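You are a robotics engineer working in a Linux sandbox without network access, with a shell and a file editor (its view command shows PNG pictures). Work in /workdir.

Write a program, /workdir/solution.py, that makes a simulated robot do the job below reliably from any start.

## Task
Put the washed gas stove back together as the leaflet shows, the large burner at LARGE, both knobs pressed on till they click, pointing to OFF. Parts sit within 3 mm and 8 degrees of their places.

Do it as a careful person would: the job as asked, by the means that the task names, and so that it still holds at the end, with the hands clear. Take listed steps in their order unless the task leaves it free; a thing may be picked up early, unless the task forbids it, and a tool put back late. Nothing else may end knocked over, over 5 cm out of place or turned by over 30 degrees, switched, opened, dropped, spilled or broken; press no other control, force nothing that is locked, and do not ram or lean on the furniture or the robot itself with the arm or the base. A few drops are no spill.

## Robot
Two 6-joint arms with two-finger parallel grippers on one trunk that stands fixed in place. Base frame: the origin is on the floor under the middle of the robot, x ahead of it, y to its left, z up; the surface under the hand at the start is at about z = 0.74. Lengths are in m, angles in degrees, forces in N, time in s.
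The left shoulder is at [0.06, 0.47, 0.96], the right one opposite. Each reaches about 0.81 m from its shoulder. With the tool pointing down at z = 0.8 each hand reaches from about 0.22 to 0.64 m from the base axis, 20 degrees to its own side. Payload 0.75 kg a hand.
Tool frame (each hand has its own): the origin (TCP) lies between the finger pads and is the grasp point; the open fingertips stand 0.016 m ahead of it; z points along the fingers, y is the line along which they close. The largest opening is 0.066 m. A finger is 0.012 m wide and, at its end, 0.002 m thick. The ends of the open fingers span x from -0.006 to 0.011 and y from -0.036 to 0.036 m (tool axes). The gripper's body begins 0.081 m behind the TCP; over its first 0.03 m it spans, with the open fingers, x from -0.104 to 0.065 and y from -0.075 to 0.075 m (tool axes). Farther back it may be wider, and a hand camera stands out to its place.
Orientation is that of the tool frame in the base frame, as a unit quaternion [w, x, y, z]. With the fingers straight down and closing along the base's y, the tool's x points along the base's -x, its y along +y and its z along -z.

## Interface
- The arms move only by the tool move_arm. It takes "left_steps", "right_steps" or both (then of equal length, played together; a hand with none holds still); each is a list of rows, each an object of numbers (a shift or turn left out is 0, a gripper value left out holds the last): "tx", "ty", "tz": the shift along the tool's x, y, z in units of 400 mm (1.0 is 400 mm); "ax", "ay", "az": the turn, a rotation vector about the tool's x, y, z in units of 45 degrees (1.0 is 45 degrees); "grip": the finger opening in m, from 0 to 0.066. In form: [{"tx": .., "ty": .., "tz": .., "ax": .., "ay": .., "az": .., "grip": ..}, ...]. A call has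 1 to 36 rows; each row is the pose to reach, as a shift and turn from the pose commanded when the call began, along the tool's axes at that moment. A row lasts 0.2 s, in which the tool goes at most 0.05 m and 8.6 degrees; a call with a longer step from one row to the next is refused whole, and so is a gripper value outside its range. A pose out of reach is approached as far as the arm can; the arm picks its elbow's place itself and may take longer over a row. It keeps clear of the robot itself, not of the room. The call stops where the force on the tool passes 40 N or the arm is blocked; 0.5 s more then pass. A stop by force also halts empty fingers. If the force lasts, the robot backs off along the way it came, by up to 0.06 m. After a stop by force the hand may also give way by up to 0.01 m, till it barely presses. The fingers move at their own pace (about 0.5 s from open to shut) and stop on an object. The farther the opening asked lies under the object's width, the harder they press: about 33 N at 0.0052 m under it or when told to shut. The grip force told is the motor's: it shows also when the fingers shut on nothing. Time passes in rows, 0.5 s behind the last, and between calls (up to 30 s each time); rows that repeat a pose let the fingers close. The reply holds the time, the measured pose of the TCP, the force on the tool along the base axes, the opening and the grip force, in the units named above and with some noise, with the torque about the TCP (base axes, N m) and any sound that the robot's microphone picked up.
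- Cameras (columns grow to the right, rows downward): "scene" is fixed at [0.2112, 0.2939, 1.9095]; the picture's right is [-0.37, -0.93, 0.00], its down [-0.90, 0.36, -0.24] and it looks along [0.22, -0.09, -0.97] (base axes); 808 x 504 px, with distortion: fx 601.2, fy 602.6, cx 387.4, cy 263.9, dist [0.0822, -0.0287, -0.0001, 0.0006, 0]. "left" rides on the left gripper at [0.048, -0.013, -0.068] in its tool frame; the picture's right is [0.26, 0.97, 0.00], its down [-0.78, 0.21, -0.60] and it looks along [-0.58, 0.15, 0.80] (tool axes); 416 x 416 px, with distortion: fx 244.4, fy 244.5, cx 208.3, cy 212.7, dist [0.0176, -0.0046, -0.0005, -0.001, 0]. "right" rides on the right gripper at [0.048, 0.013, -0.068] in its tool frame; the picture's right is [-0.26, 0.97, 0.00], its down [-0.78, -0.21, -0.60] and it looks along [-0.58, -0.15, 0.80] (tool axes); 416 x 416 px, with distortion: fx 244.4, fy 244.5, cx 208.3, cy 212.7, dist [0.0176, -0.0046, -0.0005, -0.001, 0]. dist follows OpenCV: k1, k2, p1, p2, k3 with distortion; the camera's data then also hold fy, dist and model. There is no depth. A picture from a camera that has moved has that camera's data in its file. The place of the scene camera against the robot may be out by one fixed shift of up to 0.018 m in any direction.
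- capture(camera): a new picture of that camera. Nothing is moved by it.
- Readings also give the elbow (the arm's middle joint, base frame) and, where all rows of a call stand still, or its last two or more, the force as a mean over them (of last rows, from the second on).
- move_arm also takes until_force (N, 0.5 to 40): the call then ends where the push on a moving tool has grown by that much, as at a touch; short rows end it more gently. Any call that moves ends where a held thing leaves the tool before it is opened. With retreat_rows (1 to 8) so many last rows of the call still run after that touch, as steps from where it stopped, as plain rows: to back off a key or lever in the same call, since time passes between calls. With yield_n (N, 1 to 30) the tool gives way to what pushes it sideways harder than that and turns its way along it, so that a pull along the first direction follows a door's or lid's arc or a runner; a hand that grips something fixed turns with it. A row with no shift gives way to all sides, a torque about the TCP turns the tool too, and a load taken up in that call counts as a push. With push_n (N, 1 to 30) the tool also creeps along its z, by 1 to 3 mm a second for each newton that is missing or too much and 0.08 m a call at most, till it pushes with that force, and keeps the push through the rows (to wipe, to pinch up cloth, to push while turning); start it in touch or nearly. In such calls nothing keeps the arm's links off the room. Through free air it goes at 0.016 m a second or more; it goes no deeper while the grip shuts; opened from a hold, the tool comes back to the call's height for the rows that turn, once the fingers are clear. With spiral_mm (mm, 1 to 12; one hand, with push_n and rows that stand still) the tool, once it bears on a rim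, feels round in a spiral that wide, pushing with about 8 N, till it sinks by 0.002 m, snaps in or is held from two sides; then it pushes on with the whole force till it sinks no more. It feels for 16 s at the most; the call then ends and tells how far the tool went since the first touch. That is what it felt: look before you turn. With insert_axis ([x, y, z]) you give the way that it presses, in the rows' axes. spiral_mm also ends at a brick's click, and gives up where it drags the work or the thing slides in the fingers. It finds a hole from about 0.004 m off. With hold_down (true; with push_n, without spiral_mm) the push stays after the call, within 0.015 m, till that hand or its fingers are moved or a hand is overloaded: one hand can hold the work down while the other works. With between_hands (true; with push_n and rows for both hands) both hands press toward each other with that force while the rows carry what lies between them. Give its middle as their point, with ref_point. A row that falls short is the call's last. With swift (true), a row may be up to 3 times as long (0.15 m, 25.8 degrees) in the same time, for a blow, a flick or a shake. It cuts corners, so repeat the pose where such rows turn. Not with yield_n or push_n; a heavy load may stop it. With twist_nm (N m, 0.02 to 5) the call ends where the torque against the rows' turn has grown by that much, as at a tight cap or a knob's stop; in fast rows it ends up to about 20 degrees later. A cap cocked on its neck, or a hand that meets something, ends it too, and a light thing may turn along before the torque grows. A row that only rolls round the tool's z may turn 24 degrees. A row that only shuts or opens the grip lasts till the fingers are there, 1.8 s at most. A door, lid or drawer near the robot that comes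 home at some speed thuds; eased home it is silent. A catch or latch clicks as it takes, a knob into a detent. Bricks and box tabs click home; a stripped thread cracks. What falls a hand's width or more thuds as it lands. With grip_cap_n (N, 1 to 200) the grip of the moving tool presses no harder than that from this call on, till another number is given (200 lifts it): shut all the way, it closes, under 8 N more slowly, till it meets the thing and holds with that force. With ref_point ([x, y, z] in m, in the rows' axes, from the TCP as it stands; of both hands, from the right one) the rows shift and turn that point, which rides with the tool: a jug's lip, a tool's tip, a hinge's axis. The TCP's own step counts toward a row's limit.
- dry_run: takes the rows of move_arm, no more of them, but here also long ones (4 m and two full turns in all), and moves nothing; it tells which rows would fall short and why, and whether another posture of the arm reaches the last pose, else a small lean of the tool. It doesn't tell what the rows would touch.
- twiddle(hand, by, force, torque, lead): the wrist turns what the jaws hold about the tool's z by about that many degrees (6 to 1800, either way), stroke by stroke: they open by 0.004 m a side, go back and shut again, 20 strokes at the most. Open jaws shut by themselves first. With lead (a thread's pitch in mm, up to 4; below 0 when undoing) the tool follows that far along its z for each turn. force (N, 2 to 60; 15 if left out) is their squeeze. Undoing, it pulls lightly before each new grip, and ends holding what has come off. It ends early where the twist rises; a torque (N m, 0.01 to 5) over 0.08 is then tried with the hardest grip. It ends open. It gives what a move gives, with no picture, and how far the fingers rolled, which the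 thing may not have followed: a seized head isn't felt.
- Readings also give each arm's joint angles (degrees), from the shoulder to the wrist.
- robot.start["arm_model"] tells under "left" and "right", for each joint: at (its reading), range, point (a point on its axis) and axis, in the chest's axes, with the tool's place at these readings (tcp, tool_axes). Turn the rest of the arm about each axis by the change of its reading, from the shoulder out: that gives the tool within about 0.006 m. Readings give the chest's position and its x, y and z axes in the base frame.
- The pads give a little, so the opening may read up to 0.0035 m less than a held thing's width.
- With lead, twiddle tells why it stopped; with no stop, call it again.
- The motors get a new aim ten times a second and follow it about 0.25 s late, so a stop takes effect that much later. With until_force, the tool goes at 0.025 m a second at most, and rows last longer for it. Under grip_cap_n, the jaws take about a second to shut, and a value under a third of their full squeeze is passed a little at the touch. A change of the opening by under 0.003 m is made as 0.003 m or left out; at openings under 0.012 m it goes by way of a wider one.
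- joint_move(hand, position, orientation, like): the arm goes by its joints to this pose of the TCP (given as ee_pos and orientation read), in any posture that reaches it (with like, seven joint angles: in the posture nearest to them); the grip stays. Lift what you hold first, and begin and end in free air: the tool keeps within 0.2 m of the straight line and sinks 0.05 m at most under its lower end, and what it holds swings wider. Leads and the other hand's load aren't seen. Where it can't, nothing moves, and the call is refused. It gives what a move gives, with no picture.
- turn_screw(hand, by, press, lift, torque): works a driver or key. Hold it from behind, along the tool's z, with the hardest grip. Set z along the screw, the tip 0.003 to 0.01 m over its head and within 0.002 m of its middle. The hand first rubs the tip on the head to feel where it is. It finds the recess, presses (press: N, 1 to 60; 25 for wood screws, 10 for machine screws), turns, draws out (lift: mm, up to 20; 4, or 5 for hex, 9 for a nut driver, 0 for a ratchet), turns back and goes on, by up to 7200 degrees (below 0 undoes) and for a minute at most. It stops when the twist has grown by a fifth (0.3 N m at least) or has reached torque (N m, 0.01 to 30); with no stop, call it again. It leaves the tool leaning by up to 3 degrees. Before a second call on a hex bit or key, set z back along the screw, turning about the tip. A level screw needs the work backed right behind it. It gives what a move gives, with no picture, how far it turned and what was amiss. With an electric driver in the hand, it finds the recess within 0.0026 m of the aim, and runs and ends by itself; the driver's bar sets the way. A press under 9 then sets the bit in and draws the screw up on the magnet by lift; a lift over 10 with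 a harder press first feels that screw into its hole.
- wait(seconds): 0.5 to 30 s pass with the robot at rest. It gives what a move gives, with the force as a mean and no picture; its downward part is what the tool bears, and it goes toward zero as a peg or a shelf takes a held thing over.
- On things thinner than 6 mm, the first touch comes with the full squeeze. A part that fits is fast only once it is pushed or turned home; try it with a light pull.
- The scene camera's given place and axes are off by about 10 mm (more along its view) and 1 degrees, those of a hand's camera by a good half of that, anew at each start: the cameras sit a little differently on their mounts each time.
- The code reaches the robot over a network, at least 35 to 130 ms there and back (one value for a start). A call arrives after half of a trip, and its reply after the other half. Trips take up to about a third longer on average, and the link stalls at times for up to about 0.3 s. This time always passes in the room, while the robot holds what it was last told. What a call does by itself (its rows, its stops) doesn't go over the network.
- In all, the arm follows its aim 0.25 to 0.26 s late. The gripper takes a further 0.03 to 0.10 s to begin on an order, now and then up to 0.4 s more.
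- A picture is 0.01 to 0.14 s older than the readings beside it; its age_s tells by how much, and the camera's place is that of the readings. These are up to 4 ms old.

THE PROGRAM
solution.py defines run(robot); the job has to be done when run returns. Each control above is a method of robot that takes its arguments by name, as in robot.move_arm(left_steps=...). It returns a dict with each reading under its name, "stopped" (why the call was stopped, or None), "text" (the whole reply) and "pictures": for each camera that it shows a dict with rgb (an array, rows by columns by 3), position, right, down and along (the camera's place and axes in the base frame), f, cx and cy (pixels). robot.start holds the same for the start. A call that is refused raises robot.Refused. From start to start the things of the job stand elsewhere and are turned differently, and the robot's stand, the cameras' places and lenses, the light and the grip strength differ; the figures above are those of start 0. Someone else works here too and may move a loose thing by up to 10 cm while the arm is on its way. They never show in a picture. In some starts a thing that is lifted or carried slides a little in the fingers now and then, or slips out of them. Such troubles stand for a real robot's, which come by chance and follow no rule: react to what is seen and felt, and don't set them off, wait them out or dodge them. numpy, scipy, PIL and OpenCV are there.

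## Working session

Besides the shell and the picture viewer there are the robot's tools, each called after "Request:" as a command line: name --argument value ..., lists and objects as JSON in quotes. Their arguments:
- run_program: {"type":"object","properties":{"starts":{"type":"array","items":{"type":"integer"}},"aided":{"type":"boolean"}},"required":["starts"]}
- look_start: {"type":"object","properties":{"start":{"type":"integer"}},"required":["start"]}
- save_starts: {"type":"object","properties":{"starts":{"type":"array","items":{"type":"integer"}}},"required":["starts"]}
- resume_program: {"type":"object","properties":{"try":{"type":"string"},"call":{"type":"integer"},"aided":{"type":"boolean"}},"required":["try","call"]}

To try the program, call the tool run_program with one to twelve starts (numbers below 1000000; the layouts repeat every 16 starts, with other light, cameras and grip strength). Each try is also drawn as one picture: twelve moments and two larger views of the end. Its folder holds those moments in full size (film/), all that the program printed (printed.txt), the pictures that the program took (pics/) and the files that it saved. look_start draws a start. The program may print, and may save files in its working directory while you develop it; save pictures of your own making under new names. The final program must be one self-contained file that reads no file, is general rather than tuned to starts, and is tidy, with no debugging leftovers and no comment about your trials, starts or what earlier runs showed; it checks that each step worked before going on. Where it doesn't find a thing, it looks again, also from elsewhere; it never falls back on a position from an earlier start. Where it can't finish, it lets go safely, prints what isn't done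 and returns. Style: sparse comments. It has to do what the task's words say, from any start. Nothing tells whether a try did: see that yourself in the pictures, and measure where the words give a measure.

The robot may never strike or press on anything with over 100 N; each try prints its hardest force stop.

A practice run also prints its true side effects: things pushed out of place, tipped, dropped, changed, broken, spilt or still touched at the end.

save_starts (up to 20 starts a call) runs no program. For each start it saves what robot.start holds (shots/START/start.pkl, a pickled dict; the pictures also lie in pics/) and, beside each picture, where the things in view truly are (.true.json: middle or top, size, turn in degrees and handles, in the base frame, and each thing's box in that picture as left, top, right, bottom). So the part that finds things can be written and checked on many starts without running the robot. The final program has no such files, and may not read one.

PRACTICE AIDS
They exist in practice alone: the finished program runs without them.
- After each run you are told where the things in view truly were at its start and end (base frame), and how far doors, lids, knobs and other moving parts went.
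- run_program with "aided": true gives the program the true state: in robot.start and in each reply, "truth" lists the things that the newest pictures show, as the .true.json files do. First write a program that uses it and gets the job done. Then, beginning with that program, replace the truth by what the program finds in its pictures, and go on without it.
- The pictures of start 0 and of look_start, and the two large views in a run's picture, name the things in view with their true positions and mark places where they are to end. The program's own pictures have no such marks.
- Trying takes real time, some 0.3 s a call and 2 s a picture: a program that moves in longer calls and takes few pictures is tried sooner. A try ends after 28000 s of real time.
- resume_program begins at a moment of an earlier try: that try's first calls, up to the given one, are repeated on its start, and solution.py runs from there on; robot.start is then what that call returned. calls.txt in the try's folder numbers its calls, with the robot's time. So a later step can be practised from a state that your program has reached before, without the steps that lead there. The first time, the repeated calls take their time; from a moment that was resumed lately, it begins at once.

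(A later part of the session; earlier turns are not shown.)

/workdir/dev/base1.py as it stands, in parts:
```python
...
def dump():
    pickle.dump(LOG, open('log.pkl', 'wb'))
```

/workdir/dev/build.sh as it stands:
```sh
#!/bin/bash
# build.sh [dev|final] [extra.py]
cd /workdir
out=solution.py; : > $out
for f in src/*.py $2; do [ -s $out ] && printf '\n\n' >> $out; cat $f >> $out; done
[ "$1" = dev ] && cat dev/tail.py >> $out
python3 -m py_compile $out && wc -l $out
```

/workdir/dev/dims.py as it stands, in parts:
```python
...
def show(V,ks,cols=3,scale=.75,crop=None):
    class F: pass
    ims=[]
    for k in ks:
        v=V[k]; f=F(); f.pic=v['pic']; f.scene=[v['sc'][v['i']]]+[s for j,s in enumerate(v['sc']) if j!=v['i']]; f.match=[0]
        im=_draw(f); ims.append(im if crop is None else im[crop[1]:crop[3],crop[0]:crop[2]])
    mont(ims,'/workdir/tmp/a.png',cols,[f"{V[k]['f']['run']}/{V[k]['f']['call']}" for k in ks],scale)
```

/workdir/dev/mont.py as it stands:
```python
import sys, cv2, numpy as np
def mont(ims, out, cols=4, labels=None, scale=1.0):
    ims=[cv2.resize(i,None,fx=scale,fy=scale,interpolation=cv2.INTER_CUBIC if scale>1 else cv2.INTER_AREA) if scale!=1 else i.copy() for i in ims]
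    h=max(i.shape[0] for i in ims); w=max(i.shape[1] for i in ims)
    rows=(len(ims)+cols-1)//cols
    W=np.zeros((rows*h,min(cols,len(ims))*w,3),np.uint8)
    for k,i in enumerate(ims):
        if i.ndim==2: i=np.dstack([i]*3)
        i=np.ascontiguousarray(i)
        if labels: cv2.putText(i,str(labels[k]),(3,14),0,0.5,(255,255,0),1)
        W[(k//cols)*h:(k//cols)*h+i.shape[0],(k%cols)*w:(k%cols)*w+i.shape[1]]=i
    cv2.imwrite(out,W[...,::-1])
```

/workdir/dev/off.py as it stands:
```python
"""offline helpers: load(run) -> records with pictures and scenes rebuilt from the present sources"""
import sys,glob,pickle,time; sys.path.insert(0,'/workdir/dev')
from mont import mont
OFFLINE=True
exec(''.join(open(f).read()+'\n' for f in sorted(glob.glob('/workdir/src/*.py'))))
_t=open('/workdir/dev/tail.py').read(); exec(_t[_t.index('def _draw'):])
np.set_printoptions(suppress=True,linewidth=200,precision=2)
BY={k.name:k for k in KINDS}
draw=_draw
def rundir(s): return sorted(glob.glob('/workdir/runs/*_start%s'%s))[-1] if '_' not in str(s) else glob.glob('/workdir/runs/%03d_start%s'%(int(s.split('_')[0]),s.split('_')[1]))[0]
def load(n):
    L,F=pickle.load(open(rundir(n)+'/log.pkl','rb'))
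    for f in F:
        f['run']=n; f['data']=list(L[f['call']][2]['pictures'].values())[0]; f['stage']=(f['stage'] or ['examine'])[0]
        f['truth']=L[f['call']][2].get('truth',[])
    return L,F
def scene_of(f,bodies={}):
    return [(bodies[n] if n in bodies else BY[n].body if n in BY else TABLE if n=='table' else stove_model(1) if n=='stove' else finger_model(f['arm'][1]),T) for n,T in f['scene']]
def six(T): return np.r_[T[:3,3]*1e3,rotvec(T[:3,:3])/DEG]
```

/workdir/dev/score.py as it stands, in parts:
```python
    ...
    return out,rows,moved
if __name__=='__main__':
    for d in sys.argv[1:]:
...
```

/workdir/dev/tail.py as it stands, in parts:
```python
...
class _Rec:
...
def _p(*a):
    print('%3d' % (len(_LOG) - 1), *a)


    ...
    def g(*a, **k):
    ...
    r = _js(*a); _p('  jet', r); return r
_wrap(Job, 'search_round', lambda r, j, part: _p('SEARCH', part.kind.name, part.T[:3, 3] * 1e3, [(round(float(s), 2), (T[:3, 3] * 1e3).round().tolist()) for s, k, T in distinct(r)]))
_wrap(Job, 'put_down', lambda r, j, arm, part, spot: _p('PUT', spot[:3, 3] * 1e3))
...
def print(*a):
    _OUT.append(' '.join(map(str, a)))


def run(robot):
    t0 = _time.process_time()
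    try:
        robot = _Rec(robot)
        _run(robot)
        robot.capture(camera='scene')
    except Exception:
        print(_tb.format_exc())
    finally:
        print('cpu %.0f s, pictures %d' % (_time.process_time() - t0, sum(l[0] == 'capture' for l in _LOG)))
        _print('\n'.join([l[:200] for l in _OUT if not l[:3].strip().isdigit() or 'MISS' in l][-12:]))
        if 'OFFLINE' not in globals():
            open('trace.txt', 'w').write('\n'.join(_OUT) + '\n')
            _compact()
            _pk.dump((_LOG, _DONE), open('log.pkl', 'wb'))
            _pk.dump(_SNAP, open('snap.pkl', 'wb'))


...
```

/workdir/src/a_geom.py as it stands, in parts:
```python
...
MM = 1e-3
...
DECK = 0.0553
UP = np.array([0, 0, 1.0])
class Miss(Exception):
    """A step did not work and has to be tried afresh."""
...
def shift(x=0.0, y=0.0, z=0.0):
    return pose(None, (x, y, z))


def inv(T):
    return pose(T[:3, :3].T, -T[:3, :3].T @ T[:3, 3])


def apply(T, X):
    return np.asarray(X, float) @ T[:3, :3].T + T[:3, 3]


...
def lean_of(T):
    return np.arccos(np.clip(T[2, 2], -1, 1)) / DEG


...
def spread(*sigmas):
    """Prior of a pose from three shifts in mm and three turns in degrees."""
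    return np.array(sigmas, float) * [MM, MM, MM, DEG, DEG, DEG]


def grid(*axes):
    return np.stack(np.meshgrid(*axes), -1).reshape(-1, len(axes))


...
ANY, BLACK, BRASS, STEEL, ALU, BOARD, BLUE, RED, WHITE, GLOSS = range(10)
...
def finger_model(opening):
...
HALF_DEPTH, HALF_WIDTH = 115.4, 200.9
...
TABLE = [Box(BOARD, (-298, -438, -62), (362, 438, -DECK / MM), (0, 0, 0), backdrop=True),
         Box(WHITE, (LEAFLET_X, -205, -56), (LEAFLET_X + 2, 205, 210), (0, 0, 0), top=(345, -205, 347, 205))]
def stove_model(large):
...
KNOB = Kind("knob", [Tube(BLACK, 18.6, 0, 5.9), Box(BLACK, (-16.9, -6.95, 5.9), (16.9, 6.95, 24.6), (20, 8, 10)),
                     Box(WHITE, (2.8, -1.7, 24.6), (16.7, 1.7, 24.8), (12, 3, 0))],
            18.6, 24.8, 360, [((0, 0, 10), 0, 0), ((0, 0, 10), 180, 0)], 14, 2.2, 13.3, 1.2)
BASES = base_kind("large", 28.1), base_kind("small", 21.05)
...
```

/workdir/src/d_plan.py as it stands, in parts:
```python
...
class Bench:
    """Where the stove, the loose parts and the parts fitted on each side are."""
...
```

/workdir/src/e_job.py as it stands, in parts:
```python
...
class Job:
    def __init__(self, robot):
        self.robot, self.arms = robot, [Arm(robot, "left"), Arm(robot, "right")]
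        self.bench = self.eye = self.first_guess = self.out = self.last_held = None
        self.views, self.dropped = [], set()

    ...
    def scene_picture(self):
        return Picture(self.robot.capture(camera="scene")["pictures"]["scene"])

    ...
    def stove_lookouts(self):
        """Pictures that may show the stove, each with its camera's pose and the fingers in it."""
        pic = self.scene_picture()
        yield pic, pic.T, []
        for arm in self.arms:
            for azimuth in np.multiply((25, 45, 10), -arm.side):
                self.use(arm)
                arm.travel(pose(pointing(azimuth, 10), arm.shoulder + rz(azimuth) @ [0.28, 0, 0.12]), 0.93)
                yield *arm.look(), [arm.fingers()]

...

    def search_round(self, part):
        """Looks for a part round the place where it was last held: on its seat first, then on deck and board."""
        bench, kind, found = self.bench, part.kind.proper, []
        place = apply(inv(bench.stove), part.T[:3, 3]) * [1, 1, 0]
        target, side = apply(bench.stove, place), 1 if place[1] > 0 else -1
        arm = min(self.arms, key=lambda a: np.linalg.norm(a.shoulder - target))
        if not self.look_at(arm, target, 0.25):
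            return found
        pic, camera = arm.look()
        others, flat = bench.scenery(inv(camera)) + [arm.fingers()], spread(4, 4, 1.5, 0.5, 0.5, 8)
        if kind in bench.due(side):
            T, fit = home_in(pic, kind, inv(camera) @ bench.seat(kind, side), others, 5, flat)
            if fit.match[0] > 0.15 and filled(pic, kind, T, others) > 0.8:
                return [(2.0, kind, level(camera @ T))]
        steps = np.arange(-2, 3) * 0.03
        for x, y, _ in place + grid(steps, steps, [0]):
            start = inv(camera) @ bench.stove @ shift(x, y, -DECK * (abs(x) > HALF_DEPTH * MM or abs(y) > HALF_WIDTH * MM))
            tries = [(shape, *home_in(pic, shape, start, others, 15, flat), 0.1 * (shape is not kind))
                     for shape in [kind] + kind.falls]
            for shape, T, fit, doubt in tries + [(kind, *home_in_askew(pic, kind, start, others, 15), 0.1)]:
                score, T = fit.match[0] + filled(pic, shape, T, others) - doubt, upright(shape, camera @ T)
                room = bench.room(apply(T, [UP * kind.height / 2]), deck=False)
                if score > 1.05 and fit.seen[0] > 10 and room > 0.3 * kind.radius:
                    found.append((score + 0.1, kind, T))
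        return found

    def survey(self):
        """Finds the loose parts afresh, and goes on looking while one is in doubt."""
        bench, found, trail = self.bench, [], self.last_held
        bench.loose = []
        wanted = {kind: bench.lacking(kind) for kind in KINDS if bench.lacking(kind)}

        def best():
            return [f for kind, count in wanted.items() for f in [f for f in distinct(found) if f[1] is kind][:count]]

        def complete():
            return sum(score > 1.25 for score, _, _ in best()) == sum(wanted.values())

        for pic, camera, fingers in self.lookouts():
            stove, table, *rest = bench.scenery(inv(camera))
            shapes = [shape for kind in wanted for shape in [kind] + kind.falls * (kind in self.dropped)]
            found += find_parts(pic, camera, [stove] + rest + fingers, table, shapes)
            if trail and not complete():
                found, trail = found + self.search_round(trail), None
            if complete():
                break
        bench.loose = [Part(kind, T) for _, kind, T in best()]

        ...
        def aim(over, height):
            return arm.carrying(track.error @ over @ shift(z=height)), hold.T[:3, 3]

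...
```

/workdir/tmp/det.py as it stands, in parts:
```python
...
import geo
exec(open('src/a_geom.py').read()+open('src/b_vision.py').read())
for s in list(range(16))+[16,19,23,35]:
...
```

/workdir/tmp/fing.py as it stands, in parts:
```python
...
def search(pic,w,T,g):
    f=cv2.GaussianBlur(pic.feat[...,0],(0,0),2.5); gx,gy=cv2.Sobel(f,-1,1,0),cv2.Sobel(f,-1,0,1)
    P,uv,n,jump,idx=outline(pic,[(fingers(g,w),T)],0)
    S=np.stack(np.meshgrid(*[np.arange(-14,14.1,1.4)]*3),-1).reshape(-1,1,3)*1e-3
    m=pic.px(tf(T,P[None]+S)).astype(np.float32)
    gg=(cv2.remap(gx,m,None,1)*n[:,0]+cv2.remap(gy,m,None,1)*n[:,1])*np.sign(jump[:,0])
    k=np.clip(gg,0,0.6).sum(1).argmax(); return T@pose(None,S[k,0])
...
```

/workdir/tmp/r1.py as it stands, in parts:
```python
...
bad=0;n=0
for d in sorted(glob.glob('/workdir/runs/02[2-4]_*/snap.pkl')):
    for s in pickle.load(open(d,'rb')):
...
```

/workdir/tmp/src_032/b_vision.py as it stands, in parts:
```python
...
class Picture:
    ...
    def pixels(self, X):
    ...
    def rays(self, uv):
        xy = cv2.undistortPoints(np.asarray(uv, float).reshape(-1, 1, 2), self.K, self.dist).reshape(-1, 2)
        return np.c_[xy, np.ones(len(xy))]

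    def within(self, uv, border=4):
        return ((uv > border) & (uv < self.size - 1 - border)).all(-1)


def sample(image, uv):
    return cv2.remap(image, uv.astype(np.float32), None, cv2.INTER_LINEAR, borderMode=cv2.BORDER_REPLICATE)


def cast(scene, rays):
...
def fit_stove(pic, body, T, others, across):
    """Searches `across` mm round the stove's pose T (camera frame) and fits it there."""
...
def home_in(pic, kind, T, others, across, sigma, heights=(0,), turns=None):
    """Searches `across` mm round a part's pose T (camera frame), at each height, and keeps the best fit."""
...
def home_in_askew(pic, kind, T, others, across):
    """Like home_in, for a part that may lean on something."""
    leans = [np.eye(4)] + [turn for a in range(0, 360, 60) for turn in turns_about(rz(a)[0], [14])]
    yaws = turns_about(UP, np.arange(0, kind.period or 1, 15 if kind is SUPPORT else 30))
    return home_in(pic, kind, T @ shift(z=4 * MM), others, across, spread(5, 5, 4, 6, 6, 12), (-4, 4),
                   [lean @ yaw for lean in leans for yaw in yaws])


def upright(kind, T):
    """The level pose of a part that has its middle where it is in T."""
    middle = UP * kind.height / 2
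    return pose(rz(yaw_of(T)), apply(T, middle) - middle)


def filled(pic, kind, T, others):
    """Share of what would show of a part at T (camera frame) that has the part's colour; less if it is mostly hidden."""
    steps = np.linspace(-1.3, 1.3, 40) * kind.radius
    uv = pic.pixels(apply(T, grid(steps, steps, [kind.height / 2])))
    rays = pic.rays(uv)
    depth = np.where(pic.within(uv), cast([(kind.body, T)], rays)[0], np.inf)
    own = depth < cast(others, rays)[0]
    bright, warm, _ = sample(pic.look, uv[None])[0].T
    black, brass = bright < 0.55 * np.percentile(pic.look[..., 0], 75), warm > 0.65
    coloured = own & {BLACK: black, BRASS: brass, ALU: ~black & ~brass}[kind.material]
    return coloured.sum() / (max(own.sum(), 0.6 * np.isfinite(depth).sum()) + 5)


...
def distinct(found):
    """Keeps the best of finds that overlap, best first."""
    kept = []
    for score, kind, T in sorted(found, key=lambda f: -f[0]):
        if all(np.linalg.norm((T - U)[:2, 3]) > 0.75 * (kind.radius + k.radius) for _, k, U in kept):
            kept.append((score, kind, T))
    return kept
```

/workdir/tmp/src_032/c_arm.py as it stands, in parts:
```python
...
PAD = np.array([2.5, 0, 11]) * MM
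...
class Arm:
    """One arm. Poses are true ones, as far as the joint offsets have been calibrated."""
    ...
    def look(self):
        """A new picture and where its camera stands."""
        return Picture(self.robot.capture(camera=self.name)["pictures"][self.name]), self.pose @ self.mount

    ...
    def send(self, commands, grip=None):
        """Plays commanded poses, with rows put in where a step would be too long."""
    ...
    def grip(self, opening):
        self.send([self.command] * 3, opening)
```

```bash
cd /workdir && cat > tmp/s9.py <<'E'
import sys,pickle,glob,re; import numpy as np
for d in sys.argv[1:]:
    L,F=pickle.load(open(d+'/log.pkl','rb')); tr=open(d+'/trace.txt').read().split('\n')
    for i,l in enumerate(tr):
        if 'SEARCH' in l and 'base' in l:
            c=int(l[:3]); name=l[11:l.index(' [')]
            T=[t for j in range(max(0,c-4),c+1) if L[j][0]=='capture' for t in L[j][2].get('truth',[]) if t['name']==name]
            nx=[x for x in tr[i:] if 'survey' in x][0]; m=re.search(r"\('%s', (-?\d+), (-?\d+)\)"%name,nx)
            print(d[5:],c,name[:5],'TRUE',T and (T[-1]['centre'],T[-1].get('tilt')),'CHOSE',m and m.groups(),l[l.index('] [')+2:][:110])
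E
python3 tmp/s9.py runs/025_* runs/031_* runs/032_* runs/033_start561[12] 2>&1 | cut -c1-230
```

```text
025_start194 132 large TRUE ([0.538, 0.153, 0.816], 0) CHOSE ('544', '158') [(1.97, [544.0, 158.0, 801.0]), (1.63, [501.0, 82.0, 800.0]), (1.39, [499.0, 206.0, 801.0]), (1.29, [500.0, 15
025_start194 186 small TRUE ([0.54, 0.155, 0.816], 0) CHOSE ('546', '161') [(1.94, [546.0, 161.0, 801.0]), (1.79, [494.0, 80.0, 802.0]), (1.34, [501.0, 216.0, 801.0]), (1.29, [493.0, 14
025_start200 118 large TRUE ([0.512, 0.134, 0.816], 0) CHOSE ('511', '134') [(1.97, [511.0, 134.0, 801.0]), (1.45, [469.0, 60.0, 808.0]), (1.44, [469.0, 183.0, 801.0]), (1.2, [503.0, 85.
025_start201 172 small TRUE ([0.514, 0.026, 0.816], 0) CHOSE ('510', '25') [(1.94, [510.0, 25.0, 801.0]), (1.39, [463.0, -50.0, 801.0]), (1.37, [457.0, -19.0, 809.0]), (1.34, [465.0, 88
025_start206 131 large TRUE ([0.544, 0.093, 0.816], 0) CHOSE ('548', '93') [(1.97, [548.0, 93.0, 801.0]), (1.6, [506.0, 25.0, 801.0]), (1.32, [503.0, 148.0, 801.0]), (1.26, [605.0, 106.
025_start206 179 small TRUE ([0.542, 0.095, 0.816], 0) CHOSE ('546', '95') [(1.94, [546.0, 95.0, 801.0]), (1.49, [499.0, 27.0, 802.0]), (1.3, [506.0, 144.0, 801.0]), (1.25, [496.0, 59.0
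031_start5602 266 large TRUE ([0.344, -0.01, 0.769], 61) CHOSE ('347', '-10') [(1.25, [347.0, -10.0, 746.0])]
031_start5602 302 small TRUE ([0.392, 0.361, 0.766], 86) CHOSE ('395', '369') [(1.3, [402.0, 367.0, 746.0])]
031_start5602 346 small TRUE ([0.396, 0.368, 0.761], 0) CHOSE ('398', '372') [(1.99, [398.0, 372.0, 746.0]), (1.16, [448.0, 318.0, 746.0])]
031_start5603 282 large TRUE ([0.493, -0.136, 0.769], 61) CHOSE ('508', '-144') [(1.29, [508.0, -144.0, 746.0])]
031_start5603 307 small TRUE ([0.46, 0.156, 0.761], 180) CHOSE ('461', '158') [(1.53, [460.0, 155.0, 743.0]), (1.31, [556.0, 198.0, 801.0]), (1.26, [560.0, 95.0, 801.0])]
031_start5603 351 small TRUE ([0.502, 0.186, 0.763], 158) CHOSE ('500', '186') [(1.24, [494.0, 187.0, 746.0]), (1.16, [431.0, 85.0, 746.0])]
031_start5604 286 large TRUE ([0.363, -0.014, 0.769], 62) CHOSE ('370', '-5') [(1.31, [370.0, -5.0, 746.0]), (1.16, [423.0, 23.0, 745.0]), (1.15, [277.0, 26.0, 746.0])]
031_start5604 315 large TRUE ([0.459, 0.283, 0.761], 0) CHOSE ('457', '284') [(2.03, [457.0, 284.0, 746.0]), (1.41, [492.0, 198.0, 801.0]), (1.23, [523.0, 335.0, 746.0]), (1.16, [451.0, 2
031_start5604 345 small TRUE ([0.413, -0.002, 0.766], 82) CHOSE ('495', '52') [(1.77, [495.0, 52.0, 801.0]), (1.39, [496.0, -64.0, 802.0]), (1.27, [496.0, 18.0, 801.0]), (1.27, [415.0, -3.
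031_start5604 374 small TRUE ([0.413, -0.002, 0.766], 82) CHOSE ('496', '27') [(1.88, [496.0, 27.0, 801.0]), (1.36, [495.0, -64.0, 802.0]), (1.27, [415.0, -1.0, 746.0])]
032_start5607 153 large TRUE ([0.371, -0.094, 0.769], 62) CHOSE ('372', '-99') [(1.44, [372.0, -99.0, 746.0]), (1.25, [287.0, 26.0, 746.0]), (1.19, [423.0, 25.0, 746.0])]
032_start5607 185 large TRUE ([0.352, -0.081, 0.761], 0) CHOSE ('354', '-82') [(1.98, [354.0, -82.0, 746.0])]
032_start5607 244 small TRUE ([0.361, 0.449, 0.766], 84) CHOSE ('369', '450') [(1.43, [369.0, 448.0, 746.0]), (1.26, [366.0, 365.0, 746.0]), (1.17, [330.0, 439.0, 746.0]), (1.16, [284.0, 4
032_start5607 272 small TRUE ([0.364, 0.181, 0.761], 0) CHOSE ('366', '179') [(1.9, [366.0, 179.0, 746.0])]
032_start5608 131 large TRUE ([0.354, 0.435, 0.769], 62) CHOSE ('355', '434') [(1.42, [355.0, 434.0, 746.0])]
033_start5611 245 small TRUE ([0.352, 0.418, 0.766], 86) CHOSE ('351', '427') [(1.28, [351.0, 427.0, 746.0]), (1.16, [413.0, 493.0, 755.0])]
033_start5612 123 large TRUE ([0.395, 0.062, 0.769], 61) CHOSE ('396', '55') [(1.45, [396.0, 55.0, 746.0]), (1.18, [465.0, 108.0, 746.0])]
033_start5612 163 large TRUE ([0.424, 0.495, 0.761], 0) CHOSE ('431', '494') [(2.03, [431.0, 494.0, 746.0]), (1.33, [420.0, 398.0, 752.0])]
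033_start5612 228 small TRUE ([0.402, 0.418, 0.761], 180) CHOSE ('409', '422') [(1.44, [409.0, 416.0, 746.0])]
033_start5612 269 small TRUE ([0.399, 0.17, 0.766], 85) CHOSE ('410', '169') [(1.62, [410.0, 169.0, 746.0])]
033_start5612 311 small TRUE ([0.392, 0.173, 0.761], 0) CHOSE ('399', '168') [(1.9, [399.0, 168.0, 746.0]), (1.35, [491.0, 116.0, 801.0]), (1.34, [494.0, 164.0, 802.0]), (1.23, [495.0, 20
```

```bash
cd /workdir && cat > tmp/s10.py <<'E'
import sys,re,os; sys.path.insert(0,'/workdir/dev')
from off import *
from multiprocessing import Pool
def job(a):
    d,c,name,place=a
    L,F=pickle.load(open(d+'/log.pkl','rb')); f=[f for f in F if f['call']==c]
    if not f: return None
    f=f[0]; kind=BY[name]; data=list(L[c][2]['pictures'].values())[0]; pic=Picture(data); camera=f['cam']
    large=pickle.load(open(d+'/snap.pkl','rb'))[0]['large']
    names=[n for n,T in f['scene'][1:]]
    others=[(stove_model(large) if i==0 else TABLE if i==1 else finger_model(f['arm'][1]) if i==len(names)-1 else BY[n].body,T) for i,(n,T) in enumerate(f['scene'][1:])]
    stove=camera@others[0][1]
    sc=[j for j in range(c) if L[j][0]=='capture' and L[j][1]['camera']=='scene']
    sv=[g for g in F if g['call']==sc[-1]][0]; eye=stove@inv([T for n,T in sv['scene'] if n=='stove'][0])
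    true=[t for j in range(max(0,c-4),c+1) if L[j][0]=='capture' for t in L[j][2].get('truth',[]) if t['name']==name]
    place=apply(inv(stove),place)*[1,1,0]; flat=spread(4,4,1.5,.5,.5,8); steps=np.arange(-2,3)*.03; out=[]
    for x,y,_ in place+grid(steps,steps,[0]):
        start=inv(camera)@stove@shift(x,y,-DECK*(abs(x)>HALF_DEPTH*MM or abs(y)>HALF_WIDTH*MM))
        tries=[(i,shape,*home_in(pic,shape,start,others,15,flat)) for i,shape in enumerate([kind]+kind.falls)]
        for i,shape,T,fit in tries+[(-1,kind,*home_in_askew(pic,kind,start,others,15))]:
            out.append(dict(i=i,T=T,match=fit.match[0],seen=fit.seen[0],filled=filled(pic,shape,T,others)))
    return dict(d=d,c=c,name=name,data=data,camera=camera,others=list(zip(names,[T for b,T in others])),opening=f['arm'][1],large=large,stove=stove,eye=eye,
        first=list(L[sc[1]][2]['pictures'].values())[0],now=list(L[sc[-1]][2]['pictures'].values())[0],true=true[-1] if true else None,out=out)
if __name__=='__main__':
    J=[]
    for d in sorted(glob.glob('runs/025_*')+glob.glob('runs/03[123]_*')):
        k=0
        for l in open(d+'/trace.txt'):
            if 'SEARCH' in l and 'base' in l:
                k+=1
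                if '5610' in d and k>2: continue
                J.append((d,int(l[:3]),l[11:l.index(' [')],np.array(l[l.index('[')+1:l.index(']')].split(),float)*1e-3))
    with Pool(2) as p: R=[r for r in p.map(job,J,1) if r]
    pickle.dump(R,open('tmp/search.pkl','wb')); print(len(R))
E
OMP_NUM_THREADS=1 OPENBLAS_NUM_THREADS=1 timeout 570 python3 tmp/s10.py
```

```text
multiprocessing.pool.RemoteTraceback: 
"""
Traceback (most recent call last):
  File "/workdir/tmp/s10.py", line 9, in job
    large=pickle.load(open(d+'/snap.pkl','rb'))[0]['large']
          ~~~~~~~~~~~~~~~~~~~~~~~~~~~~~~~~~~~~~^^^
IndexError: list index out of range
"""

The above exception was the direct cause of the following exception:

Traceback (most recent call last):
  File "/workdir/tmp/s10.py", line 33, in <module>
    with Pool(2) as p: R=[r for r in p.map(job,J,1) if r]
                                     ~~~~~^^^^^^^^^
IndexError: list index out of range
```

```bash
cd /workdir && sed -i "s/large=pickle.load(open(d+'\/snap.pkl','rb'))\[0\]\['large'\]/large=1/" tmp/s10.py && time OMP_NUM_THREADS=1 OPENBLAS_NUM_THREADS=1 timeout 570 python3 tmp/s10.py
```

```text
29
real	6m53.252s
user	13m1.971s
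sys	0m21.024s
```

```bash
cd /workdir && cat > tmp/s11.py <<'E'
import sys,re,os; sys.path.insert(0,'/workdir/dev')
from off import *
R=pickle.load(open('tmp/search.pkl','rb'))
def parts_of(pic,kind,T,others):
    steps=np.linspace(-1.3,1.3,40)*kind.radius
    uv=pic.pixels(apply(T,grid(steps,steps,[kind.height/2]))); rays=pic.rays(uv)
    depth=np.where(pic.within(uv),cast([(kind.body,T)],rays)[0],np.inf)
    d,m=cast(others,rays); return uv,depth<d,m
for r in R:
    pic=Picture(r['data']); kind=BY[r['name']]; shapes=[kind]+kind.falls; names=[n for n,T in r['others']]
    others=[(stove_model(1) if i==0 else TABLE if i==1 else finger_model(r['opening']) if i==len(names)-1 else BY[n].body,T) for i,(n,T) in enumerate(r['others'])]
    a,b=Picture(r['first']),Picture(r['now'])
    rows=[]
    for o in r['out']:
        shape=shapes[max(o['i'],0)]; W=r['camera']@o['T']; mid=apply(W,UP*shape.height/2)
        score=o['match']+o['filled']-0.1*(o['i']!=0)+0.1
        if score<1.15 or o['seen']<10: continue
        err=np.linalg.norm(mid-r['true']['centre'])
        uv,own,m=parts_of(pic,shape,o['T'],others); look=sample(pic.look,uv[None])[0]
        bl=(pic.look[...,1]<0.06)&(pic.look[...,0]>0.6); 
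        tint=np.median(look[~own&(m==BOARD),1]) if (~own&(m==BOARD)).sum()>50 else -0.08
        warm=(look[own,1]>tint+0.08).mean()
        steps=np.linspace(-0.6,0.6,9)*kind.radius
        q=b.pixels(apply(inv(r['eye']),mid+grid(steps,steps,[0])))
        ch=np.linalg.norm(sample(a.look,q[None])[0]-sample(b.look,q[None])[0],axis=1)
        rows.append((score,err,o,warm,ch.mean(),mid))
    rows.sort(key=lambda x:-x[0]); kept=[]
    for x in rows:
        if all(np.linalg.norm(x[5]-k[5])>0.03 for k in kept): kept.append(x)
    print(r['d'][5:],r['c'],r['name'][:5],r['true']['centre'],r['true'].get('tilt'))
    for score,err,o,warm,ch,mid in kept[:4]:
        print('    %s %s s %.2f i %d m %.2f/%d f %.2f warm %.2f change %.2f'%('TRUE ' if err<0.02 else 'false','deck ' if mid[2]>0.79 else 'board',score,o['i'],o['match'],o['seen'],o['filled'],warm,ch))
E
python3 tmp/s11.py
```

```text
025_start194 132 large [0.538, 0.153, 0.816] 0
    TRUE  deck  s 1.97 i 0 m 0.92/32 f 0.95 warm 1.00 change 0.17
    false deck  s 1.71 i 1 m 0.72/13 f 0.99 warm 1.00 change 0.07
    false deck  s 1.69 i 1 m 0.70/14 f 0.99 warm 1.00 change 0.02
    false deck  s 1.66 i 1 m 0.67/13 f 0.99 warm 1.00 change 0.12
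025_start194 186 small [0.54, 0.155, 0.816] 0
    TRUE  deck  s 1.94 i 0 m 0.91/32 f 0.92 warm 1.00 change 0.23
    false deck  s 1.79 i -1 m 0.83/24 f 0.96 warm 1.00 change 0.02
    false deck  s 1.68 i 1 m 0.69/15 f 0.99 warm 1.00 change 0.02
    false deck  s 1.61 i 2 m 0.64/20 f 0.97 warm 1.00 change 0.34
025_start200 118 large [0.512, 0.134, 0.816] 0
    TRUE  deck  s 1.97 i 0 m 0.92/32 f 0.95 warm 1.00 change 0.11
    false deck  s 1.82 i 2 m 0.83/20 f 0.98 warm 1.00 change 0.04
    false deck  s 1.64 i 2 m 0.65/25 f 0.99 warm 1.00 change 0.26
    false deck  s 1.54 i 2 m 0.55/31 f 0.99 warm 1.00 change 0.06
025_start201 172 small [0.514, 0.026, 0.816] 0
    TRUE  deck  s 1.94 i 0 m 0.91/29 f 0.93 warm 1.00 change 0.24
    false deck  s 1.71 i 2 m 0.72/24 f 0.99 warm 1.00 change 0.02
    false deck  s 1.68 i 2 m 0.70/10 f 0.98 warm 1.00 change 0.11
    false deck  s 1.66 i 2 m 0.67/26 f 0.99 warm 1.00 change 0.02
025_start206 131 large [0.544, 0.093, 0.816] 0
    TRUE  deck  s 1.97 i 0 m 0.91/31 f 0.95 warm 1.00 change 0.11
    false deck  s 1.60 i 0 m 0.54/10 f 0.96 warm 1.00 change 0.03
    false deck  s 1.50 i 2 m 0.55/10 f 0.95 warm 1.00 change 0.15
    false deck  s 1.40 i 1 m 0.41/14 f 0.99 warm 1.00 change 0.02
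025_start206 179 small [0.542, 0.095, 0.816] 0
    TRUE  deck  s 1.94 i 0 m 0.91/31 f 0.93 warm 1.00 change 0.19
    false deck  s 1.76 i 2 m 0.77/25 f 0.99 warm 1.00 change 0.02
    false deck  s 1.76 i 2 m 0.77/24 f 0.99 warm 1.00 change 0.02
    false deck  s 1.73 i 2 m 0.76/23 f 0.97 warm 0.98 change 0.02
031_start5602 266 large [0.344, -0.01, 0.769] 61
    TRUE  board s 1.38 i 2 m 0.45/90 f 0.93 warm 0.89 change 0.41
    false board s 1.15 i -1 m 0.19/68 f 0.96 warm 0.02 change 0.42
031_start5602 302 small [0.392, 0.361, 0.766] 86
    TRUE  board s 1.63 i 2 m 0.65/67 f 0.98 warm 0.97 change 0.42
031_start5602 346 small [0.396, 0.368, 0.761] 0
    TRUE  board s 1.99 i 0 m 0.96/85 f 0.93 warm 1.00 change 0.42
    false board s 1.21 i 2 m 0.23/48 f 0.97 warm 0.03 change 0.02
031_start5603 282 large [0.493, -0.136, 0.769] 61
    TRUE  board s 1.41 i 2 m 0.47/84 f 0.94 warm 0.91 change 0.48
    false board s 1.19 i 2 m 0.20/70 f 0.99 warm 0.01 change 0.02
    false board s 1.15 i 0 m 0.07/120 f 0.99 warm 0.24 change 0.24
031_start5603 307 small [0.46, 0.156, 0.761] 180
    false deck  s 1.78 i 2 m 0.78/10 f 0.99 warm 1.00 change 0.02
    false deck  s 1.68 i 2 m 0.70/10 f 0.99 warm 1.00 change 0.02
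    TRUE  board s 1.56 i 1 m 0.69/57 f 0.87 warm 0.92 change 0.49
    false deck  s 1.35 i 0 m 0.26/20 f 0.99 warm 1.00 change 0.02
031_start5603 351 small [0.502, 0.186, 0.763] 158
    TRUE  board s 1.25 i 0 m 0.43/78 f 0.72 warm 0.74 change 0.70
    false board s 1.16 i -1 m 0.17/56 f 0.99 warm 0.01 change 0.05
031_start5604 286 large [0.363, -0.014, 0.769] 62
    TRUE  board s 1.44 i 2 m 0.55/73 f 0.89 warm 0.97 change 0.32
    false board s 1.17 i 2 m 0.26/53 f 0.91 warm 0.88 change 0.05
    false board s 1.16 i 0 m 0.06/48 f 0.99 warm 0.92 change 0.03
031_start5604 315 large [0.459, 0.283, 0.761] 0
    TRUE  board s 2.03 i 0 m 0.97/99 f 0.96 warm 1.00 change 0.38
    false deck  s 1.53 i 1 m 0.53/17 f 0.99 warm 0.99 change 0.01
    false deck  s 1.49 i 2 m 0.50/36 f 0.99 warm 0.93 change 0.01
    false board s 1.23 i 0 m 0.14/55 f 0.99 warm 0.00 change 0.01
031_start5604 345 small [0.413, -0.002, 0.766] 82
    false deck  s 1.77 i -1 m 0.78/10 f 0.99 warm 1.00 change 0.00
    TRUE  board s 1.44 i 2 m 0.46/73 f 0.97 warm 0.92 change 0.28
    false deck  s 1.39 i 0 m 0.30/32 f 0.99 warm 1.00 change 0.01
    false deck  s 1.27 i 0 m 0.18/27 f 0.99 warm 1.00 change 0.01
031_start5604 374 small [0.413, -0.002, 0.766] 82
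    false deck  s 1.84 i 0 m 0.79/11 f 0.95 warm 1.00 change 0.01
    false deck  s 1.80 i 2 m 0.81/12 f 0.99 warm 1.00 change 0.01
    false deck  s 1.74 i 2 m 0.75/10 f 0.99 warm 1.00 change 0.01
    TRUE  board s 1.53 i 2 m 0.56/73 f 0.97 warm 0.91 change 0.28
032_start5607 153 large [0.371, -0.094, 0.769] 62
    TRUE  board s 1.44 i 2 m 0.51/86 f 0.92 warm 0.91 change 0.50
    false board s 1.19 i 2 m 0.22/64 f 0.97 warm 0.05 change 0.01
    false board s 1.16 i 0 m 0.07/54 f 0.99 warm 0.01 change 0.31
032_start5607 185 large [0.352, -0.081, 0.761] 0
    TRUE  board s 1.97 i 0 m 0.91/98 f 0.96 warm 1.00 change 0.50
    false board s 1.19 i 0 m 0.09/98 f 0.99 warm 0.35 change 0.33
032_start5607 244 small [0.361, 0.449, 0.766] 84
    TRUE  board s 1.42 i 2 m 0.44/49 f 0.98 warm 0.91 change 0.43
    false board s 1.27 i 0 m 0.18/51 f 0.99 warm 0.00 change 0.41
    false board s 1.17 i 0 m 0.09/88 f 0.98 warm 0.06 change 0.26
    false board s 1.16 i 2 m 0.20/72 f 0.97 warm 0.02 change 0.03
032_start5607 272 small [0.364, 0.181, 0.761] 0
    TRUE  board s 1.90 i 0 m 0.87/82 f 0.93 warm 0.99 change 0.45
032_start5608 131 large [0.354, 0.435, 0.769] 62
    TRUE  board s 1.42 i 2 m 0.46/73 f 0.96 warm 0.86 change 0.58
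    false board s 1.18 i 0 m 0.10/103 f 0.99 warm 0.29 change 0.26
    false board s 1.17 i 0 m 0.08/85 f 0.99 warm 0.09 change 0.83
033_start5610 283 small [0.427, 0.145, 0.763] 157
    false deck  s 1.43 i 2 m 0.45/16 f 0.98 warm 1.00 change 0.02
    false deck  s 1.21 i 0 m 0.13/29 f 0.98 warm 1.00 change 0.01
    TRUE  board s 1.20 i -1 m 0.46/105 f 0.73 warm 0.97 change 0.68
    false deck  s 1.18 i 0 m 0.08/33 f 0.99 warm 1.00 change 0.01
033_start5610 306 small [0.427, 0.145, 0.763] 157
    false deck  s 1.52 i -1 m 0.53/32 f 0.98 warm 0.94 change 0.01
    false deck  s 1.45 i 2 m 0.47/16 f 0.98 warm 1.00 change 0.02
    false deck  s 1.21 i 0 m 0.11/34 f 0.99 warm 1.00 change 0.01
    false board s 1.20 i 2 m 0.49/92 f 0.71 warm 0.94 change 0.58
033_start5611 245 small [0.352, 0.418, 0.766] 86
    TRUE  board s 1.28 i 2 m 0.33/50 f 0.94 warm 0.90 change 0.37
033_start5612 123 large [0.395, 0.062, 0.769] 61
    TRUE  board s 1.45 i 2 m 0.52/87 f 0.93 warm 0.96 change 0.37
    false board s 1.18 i 2 m 0.21/74 f 0.97 warm 0.03 change 0.03
    false board s 1.16 i 0 m 0.08/90 f 0.98 warm 0.03 change 0.24
    false board s 1.15 i 0 m 0.07/99 f 0.98 warm 0.01 change 0.01
033_start5612 163 large [0.424, 0.495, 0.761] 0
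    TRUE  board s 2.03 i 0 m 0.97/93 f 0.96 warm 1.00 change 0.44
    false board s 1.32 i -1 m 0.37/100 f 0.95 warm 0.66 change 0.01
    false board s 1.18 i 0 m 0.08/92 f 0.99 warm 0.33 change 0.26
033_start5612 228 small [0.402, 0.418, 0.761] 180
    TRUE  board s 1.44 i 1 m 0.57/52 f 0.87 warm 0.86 change 0.38
033_start5612 269 small [0.399, 0.17, 0.766] 85
    TRUE  board s 1.62 i 2 m 0.64/53 f 0.98 warm 0.99 change 0.47
033_start5612 311 small [0.392, 0.173, 0.761] 0
    TRUE  board s 1.89 i 0 m 0.86/85 f 0.94 warm 1.00 change 0.42
    false deck  s 1.37 i -1 m 0.56/31 f 0.81 warm 1.00 change 0.01
    false deck  s 1.23 i 0 m 0.14/31 f 0.99 warm 1.00 change 0.01
    false board s 1.16 i 0 m 0.07/72 f 0.99 warm 0.02 change 0.02
```

```bash
cd /workdir && python3 - <<'E'
p='src/b_vision.py'; s=open(p).read()
s=s.replace('''    own = depth < cast(others, rays)[0]
    bright, warm, _ = sample(pic.look, uv[None])[0].T
    black, brass = bright < 0.55 * np.percentile(pic.look[..., 0], 75), warm > 0.65
    coloured = own & {BLACK: black, BRASS: brass, ALU: ~black & ~brass}[kind.material]
    return coloured.sum() / (max(own.sum(), 0.6 * np.isfinite(depth).sum()) + 5)
''','''    behind, material = cast(others, rays)
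    own = depth < behind
    bright, warm, _ = sample(pic.look, uv[None])[0].T
    black, brass = bright < 0.55 * np.percentile(pic.look[..., 0], 75), warm > 0.65
    board = warm[~own & (material == BOARD)]
    bluish = warm < (np.median(board) + 0.05 if len(board) > 50 else -np.inf)
    coloured = own & {BLACK: black, BRASS: brass, ALU: ~(black | brass | bluish)}[kind.material]
    return coloured.sum() / (max(own.sum(), 0.6 * np.isfinite(depth).sum()) + 5)


def changed(before, after, kind, T):
    """Tells whether two pictures of one camera differ where a part at T (camera frame) would show."""
    steps = np.linspace(-0.9, 0.9, 13) * kind.radius
    uv = after.pixels(apply(T, grid(steps, steps, [kind.height / 2])))[None]
    return np.linalg.norm(sample(after.look, uv) - sample(before.look, uv), axis=-1).mean() > 0.05
''')
open(p,'w').write(s)
E
cat > tmp/s12.py <<'E'
import sys,re,os; sys.path.insert(0,'/workdir/dev')
from off import *
R=pickle.load(open('tmp/search.pkl','rb'))
for r in R:
    pic=Picture(r['data']); kind=BY[r['name']]; shapes=[kind]+kind.falls; names=[n for n,T in r['others']]
    others=[(stove_model(1) if i==0 else TABLE if i==1 else finger_model(r['opening']) if i==len(names)-1 else BY[n].body,T) for i,(n,T) in enumerate(r['others'])]
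    a,b=Picture(r['first']),Picture(r['now']); found=[]
    for o in r['out']:
        shape=shapes[max(o['i'],0)]; T=upright(shape,r['camera']@o['T'])
        score=o['match']+filled(pic,shape,o['T'],others)-0.1*(o['i']!=0)+0.1
        steps = np.linspace(-0.9, 0.9, 13) * kind.radius
        uv = b.pixels(apply(inv(r['eye'])@T, grid(steps, steps, [kind.height / 2])))[None]
        ch=np.linalg.norm(sample(a.look, uv) - sample(b.look, uv), axis=-1).mean()
        if score>0.9 and o['seen']>10 and changed(a,b,kind,inv(r['eye'])@T): found.append((score,kind,T,ch))
    ch={id(f[2]):f[3] for f in found}
    print(r['d'][5:],r['c'],r['true'].get('tilt'),' '.join('%s%s %.2f (%.2f)'%('TRUE' if np.linalg.norm(T[:2,3]-r['true']['centre'][:2])<0.018 else 'f','^' if T[2,3]>0.78 else '',s,ch[id(T)]) for s,k,T in distinct([f[:3] for f in found])))
E
python3 tmp/s12.py
```

```text
025_start194 132 0 TRUE^ 1.97 (0.15) f^ 1.71 (0.08) f^ 1.64 (0.06) f^ 1.27 (0.11) f^ 1.24 (0.25) f^ 1.19 (0.23) f^ 1.18 (0.22)
025_start194 186 0 TRUE^ 1.94 (0.20) f^ 1.61 (0.36) f^ 1.39 (0.17) f^ 1.18 (0.11) f^ 1.13 (0.11) f^ 1.12 (0.17) f^ 1.08 (0.11)
025_start200 118 0 TRUE^ 1.97 (0.11) f^ 1.78 (0.05) f^ 1.64 (0.26) f^ 1.54 (0.06) f^ 1.24 (0.06) f^ 1.24 (0.22) f^ 1.21 (0.18) f^ 1.19 (0.31)
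025_start201 172 0 TRUE^ 1.94 (0.21) f^ 1.68 (0.14) f^ 1.29 (0.18) f^ 1.22 (0.10) f^ 1.10 (0.18) f^ 1.10 (0.07) f^ 1.04 (0.13)
025_start206 131 0 TRUE^ 1.97 (0.10) f^ 1.39 (0.07) f^ 1.39 (0.05) f^ 1.27 (0.21) f^ 1.25 (0.29) f^ 1.21 (0.07) f^ 1.19 (0.09)
025_start206 179 0 TRUE^ 1.94 (0.15) f^ 1.52 (0.07) f^ 1.45 (0.08) f^ 1.40 (0.16) f^ 1.29 (0.27) f^ 1.19 (0.06) f^ 1.15 (0.11)
031_start5602 266 61 TRUE 1.36 (0.36)
031_start5602 302 86 TRUE 1.63 (0.39)
031_start5602 346 0 TRUE 1.99 (0.36)
031_start5603 282 61 TRUE 1.37 (0.40)
031_start5603 307 180 TRUE 1.55 (0.45)
031_start5603 351 158 TRUE 1.19 (0.54)
031_start5604 286 62 TRUE 1.44 (0.35) f 1.08 (0.07) f 1.07 (0.08)
031_start5604 315 0 TRUE 2.03 (0.38) f 1.07 (0.89)
031_start5604 345 82 TRUE 1.42 (0.25)
031_start5604 374 82 TRUE 1.52 (0.25)
032_start5607 153 62 TRUE 1.40 (0.45)
032_start5607 185 0 TRUE 1.97 (0.46)
032_start5607 244 84 TRUE 1.39 (0.42)
032_start5607 272 0 TRUE 1.89 (0.43)
032_start5608 131 62 TRUE 1.39 (0.55)
033_start5610 283 157 TRUE 1.19 (0.54) f^ 0.94 (0.09)
033_start5610 306 157 f 1.17 (0.51) f^ 0.99 (0.08)
033_start5611 245 86 TRUE 1.23 (0.36)
033_start5612 123 61 TRUE 1.44 (0.32)
033_start5612 163 0 TRUE 2.03 (0.41)
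033_start5612 228 180 TRUE 1.41 (0.40)
033_start5612 269 85 TRUE 1.62 (0.41)
033_start5612 311 0 TRUE 1.89 (0.36)
```

```bash
cd /workdir && python3 - <<'E'
p='src/e_job.py'; s=open(p).read()
s=s.replace('''        self.bench = self.eye = self.first_guess = self.out = self.last_held = None
''','''        self.bench = self.eye = self.first_picture = self.first_guess = self.out = self.last_held = None
''')
s=s.replace('''        pic = self.scene_picture()
        fit = fit_stove(pic, self.bench.body, inv(pic.T)''','''        pic = self.first_picture = self.scene_picture()
        fit = fit_stove(pic, self.bench.body, inv(pic.T)''')
s=s.replace('''    def search_round(self, part):
        """Looks for a part round the place where it was last held: on its seat first, then on deck and board."""
''','''    def search_round(self, part, overview):
        """Looks for a part round the place where it was last held: on its seat, then where the overview has changed."""
''')
s=s.replace('''                if score > 1.05 and fit.seen[0] > 10 and room > 0.3 * kind.radius:
                    found.append((score + 0.1, kind, T))
''','''                new = changed(self.first_picture, overview, kind, inv(self.eye) @ T)
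                if new and score > 1.0 and fit.seen[0] > 10 and room > 0.3 * kind.radius:
                    found.append((score + 0.1, kind, T))
''')
s=s.replace('found + self.search_round(trail), None','found + self.search_round(trail, pic), None')
open(p,'w').write(s)
p='dev/tail.py'; s=open(p).read()
s=s.replace("lambda r, j, part: _p('SEARCH'","lambda r, j, part, *a: _p('SEARCH'")
open(p,'w').write(s)
E
timeout 500 python3 dev/slips.py $(for d in runs/*/; do [ -f $d/log.pkl ] && grep -q 'left the tool' $d/trace.txt && echo $d; done) 2>&1 | cut -c1-240
```

```text
019_start115/ 374 large burner cap left t 3.9 after grip moved [ 4. -0. 80.] at [0.42 0.39 0.85] w 0.0 None -> ([0.42, 0.386, 0.754], [0.058, 0.058, 0.016])
019_start116/ 50 drip pan left t 6.7 after grip moved [ 2.  1. 72.] at [0.45 0.37 0.84] w 0.0 None -> ([0.409, 0.368, 0.752], [0.119, 0.119, 0.012])
019_start118/ 50 drip pan left t 8.6 after grip moved [ 33. -68.  96.] at [0.53 0.43 0.87] w 0.0 thud -> ([0.471, 0.511, 0.752], [0.119, 0.119, 0.012])
019_start118/ 182 large flame ring left t 4.9 after grip moved [ 12.   3. 113.] at [0.43 0.2  0.88] w 0.0 None -> ([0.416, 0.205, 0.752], [0.054, 0.054, 0.013])
019_start118/ 335 pan support right t 6.3 after grip moved [ -4.  21. 136.] at [ 0.61 -0.17  0.95] w 0.0 None -> ([0.597, -0.186, 0.776], [0.138, 0.138, 0.061])
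019_start118/ 427 knob left t 14.5 after grip moved [ 56. 464.  76.] at [0.49 0.48 0.85] w 0.0 thud -> ([0.491, 0.485, 0.758], [0.037, 0.037, 0.025])
020_start125/ 78 large burner base left t 5.7 after grip moved [-3.  1. 86.] at [0.42 0.01 0.86] w 0.0 None -> ([0.414, 0.006, 0.761], [0.056, 0.056, 0.03])
020_start125/ 277 small flame ring left t 3.9 after grip moved [-1. -1. 73.] at [ 0.43 -0.02  0.84] w 0.0 None -> ([0.429, -0.028, 0.752], [0.04, 0.04, 0.013])
020_start125/ 296 small flame ring left t 5.2 after grip moved [-0.  1. 76.] at [ 0.43 -0.02  0.84] w 0.0 None -> ([0.434, -0.021, 0.752], [0.04, 0.04, 0.013])
020_start125/ 399 pan support left t 3.9 after grip moved [-5.  1. 57.] at [0.64 0.54 0.87] w 0.0 None -> ([0.67, 0.563, 0.776], [0.138, 0.138, 0.061])
020_start130/ 412 pan support left t 4.2 after grip moved [-1.  3. 84.] at [ 0.36 -0.04  0.9 ] w 0.0 None -> ([0.362, -0.051, 0.776], [0.138, 0.138, 0.061])
020_start131/ 367 small burner cap left t 6.0 after grip moved [ 3. -1. 92.] at [0.54 0.53 0.86] w 0.0 None -> ([0.55, 0.534, 0.754], [0.044, 0.044, 0.016])
021_start153/ 258 small burner cap right t 1.6 after grip moved [-1.  1. 31.] at [ 0.29 -0.26  0.8 ] w 0.0 None -> ([0.288, -0.256, 0.754], [0.044, 0.044, 0.016])
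022_start161/ 162 drip pan left t 8.2 after grip moved [-8.  2. 48.] at [0.55 0.07 0.88] w 0.0 None -> ([0.619, 0.101, 0.821], [0.119, 0.119, 0.012])
022_start168/ 225 small flame ring left t 1.8 after grip moved [ 2. -1. 31.] at [0.33 0.05 0.8 ] w 0.0 None -> ([0.327, 0.055, 0.752], [0.04, 0.04, 0.013])
023_start177/ 76 drip pan left t 2.2 after grip moved [-1.  0. 28.] at [ 0.33 -0.13  0.8 ] w 0.0 None -> ([0.382, -0.133, 0.752], [0.119, 0.119, 0.012])
023_start177/ 287 small burner cap left t 4.0 after grip moved [-1. -0. 95.] at [0.31 0.08 0.87] w 0.0 None -> ([0.301, 0.085, 0.754], [0.044, 0.044, 0.016])
023_start180/ 254 large burner cap left t 1.7 after grip moved [ 3. -2. 34.] at [0.32 0.21 0.8 ] w 0.0 None -> ([0.323, 0.208, 0.754], [0.058, 0.058, 0.016])
023_start183/ 46 drip pan left t 1.6 after grip moved [ 1.  0. 30.] at [0.48 0.5  0.8 ] w 0.0 None -> ([0.42, 0.521, 0.752], [0.119, 0.119, 0.012])
024_start197/ 193 large burner base right t 1.5 after grip moved [-1. -0. 27.] at [ 0.5  -0.19  0.81] w 0.0 None -> ([0.503, -0.185, 0.761], [0.056, 0.056, 0.03])
024_start197/ 350 large burner cap left t 2.1 after grip moved [ 2.  0. 32.] at [0.32 0.33 0.8 ] w 0.0108 None -> ([0.325, 0.335, 0.754], [0.058, 0.058, 0.016])
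024_start197/ 423 pan support left t 8.2 after grip moved [ -24. -248.  121.] at [0.55 0.26 0.93] w 0.0 None -> ([0.576, 0.24, 0.84], [0.138, 0.138, 0.061])
025_start200/ 156 small burner base left t 5.2 after grip moved [-0. -0. 75.] at [ 0.39 -0.    0.86] w 0.0 None -> ([0.393, -0.001, 0.761], [0.042, 0.042, 0.03])
025_start206/ 104 large burner base left t 2.4 after grip moved [ 1. -1. 30.] at [ 0.42 -0.07  0.81] w 0.0 None -> ([0.42, -0.073, 0.761], [0.056, 0.056, 0.03])
030_start5600/ 103 large flame ring left t 2.0 after grip moved [-1.  1. 25.] at [0.41 0.11 0.79] w 0.0 None -> ([0.418, 0.113, 0.752], [0.054, 0.054, 0.013])
030_start5600/ 168 small burner cap left t 11.1 after grip moved [ 28.  10. 107.] at [0.34 0.17 0.88] w 0.0 thud -> ([0.372, 0.213, 0.754], [0.044, 0.044, 0.016])
030_start5601/ 188 small burner cap right t 5.9 after grip moved [-2. -2. 96.] at [0.31 0.08 0.87] w 0.0 None -> ([0.306, 0.122, 0.754], [0.044, 0.044, 0.016])
033_start5610/ 92 drip pan left t 7.0 after grip moved [-1.  1. 74.] at [ 0.36 -0.13  0.85] w 0.0 None -> ([0.399, -0.134, 0.752], [0.119, 0.119, 0.012])
033_start5610/ 274 small burner base left t 9.4 after grip moved [ 66. -42. 107.] at [0.52 0.13 0.88] w 0.0 thud -> ([0.427, 0.145, 0.763], [0.042, 0.042, 0.03])grep: runs/007_start0//trace.txt: No such file or directory
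grep: runs/008_start7//trace.txt: No such file or directory
```

```bash
cd /workdir && cat > tmp/drop3.py <<'E'
# dev only: lets parts go at a random place on their way
_rng, _did, _bad = [], set(), set()
_follow0, _fit_part0, _do_step0 = Arm.follow, Job.fit_part, Job.do_step
_arm = []
def _follow(a, path, grip=None, touching=False):
    if _arm and a.hold and len(path) > 8:
        _arm.clear()
        k = int(len(path) * _rng[0].uniform(0.35, 1.0))
        kind = a.hold.part.kind
        a.send([a.aim(q) for q in path[:k]])
        a.grip(0.066 if kind.width > 0.03 else 0.04)
        _p('DROP', kind.name, (a.pose @ a.hold.T)[:3, 3] * 1e3)
        raise Miss('dropped')
    return _follow0(a, path, grip, touching)
Arm.follow = _follow
def _fit_drop(j, arm, part, side):
    if not _rng: _rng.append(np.random.default_rng(int(j.robot.start['pictures']['scene']['rgb'].sum())))
    if (part.kind, side) not in _did and _rng[0].random() < (0.85 if part.kind in BASES else 0.5):
        _arm.append(1)
    _did.add((part.kind, side))
    return _fit_part0(j, arm, part, side)
Job.fit_part = _fit_drop
def _step(j, kind, side):
    if side in _bad and kind is not KNOB: return
    try:
        _do_step0(j, kind, side)
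    except Miss as m:
        print('FAILED', kind.name, m); _bad.add(side)
Job.do_step = _step
_how = how_it_lies
def how_it_lies(pic, kind, T, others):
    shape, U = _how(pic, kind, T, others)
    F = [f for f in _FITS if f.call == len(_LOG) - 1]
    _p('  EXAMINE', kind.name, '->', ([kind] + kind.falls).index(shape), ['%.2f/%d' % (f.match[0], f.seen[0]) for f in (max(F[i:i + 3], key=lambda f: f.match[0]) for i in range(0, len(F), 3))])
    return shape, U
_right = Bench.righting
def _righting(b, arms, part):
    leg = _right(b, arms, part)
    _p('RIGHT from', part.T[:2, 3] * 1e3, *(('to', apply(leg.end, PAD) * 1e3, 'lean %.0f' % lean_of(leg.end @ inv(leg.grip) @ part.kind.lie)) if leg.arm else ['NONE']))
    return leg
Bench.righting = _righting
E
sed -i "s/\[-12:\]))/[-5:]))/" dev/tail.py; dev/build.sh dev tmp/drop3.py
```

```text
1883 solution.py
```

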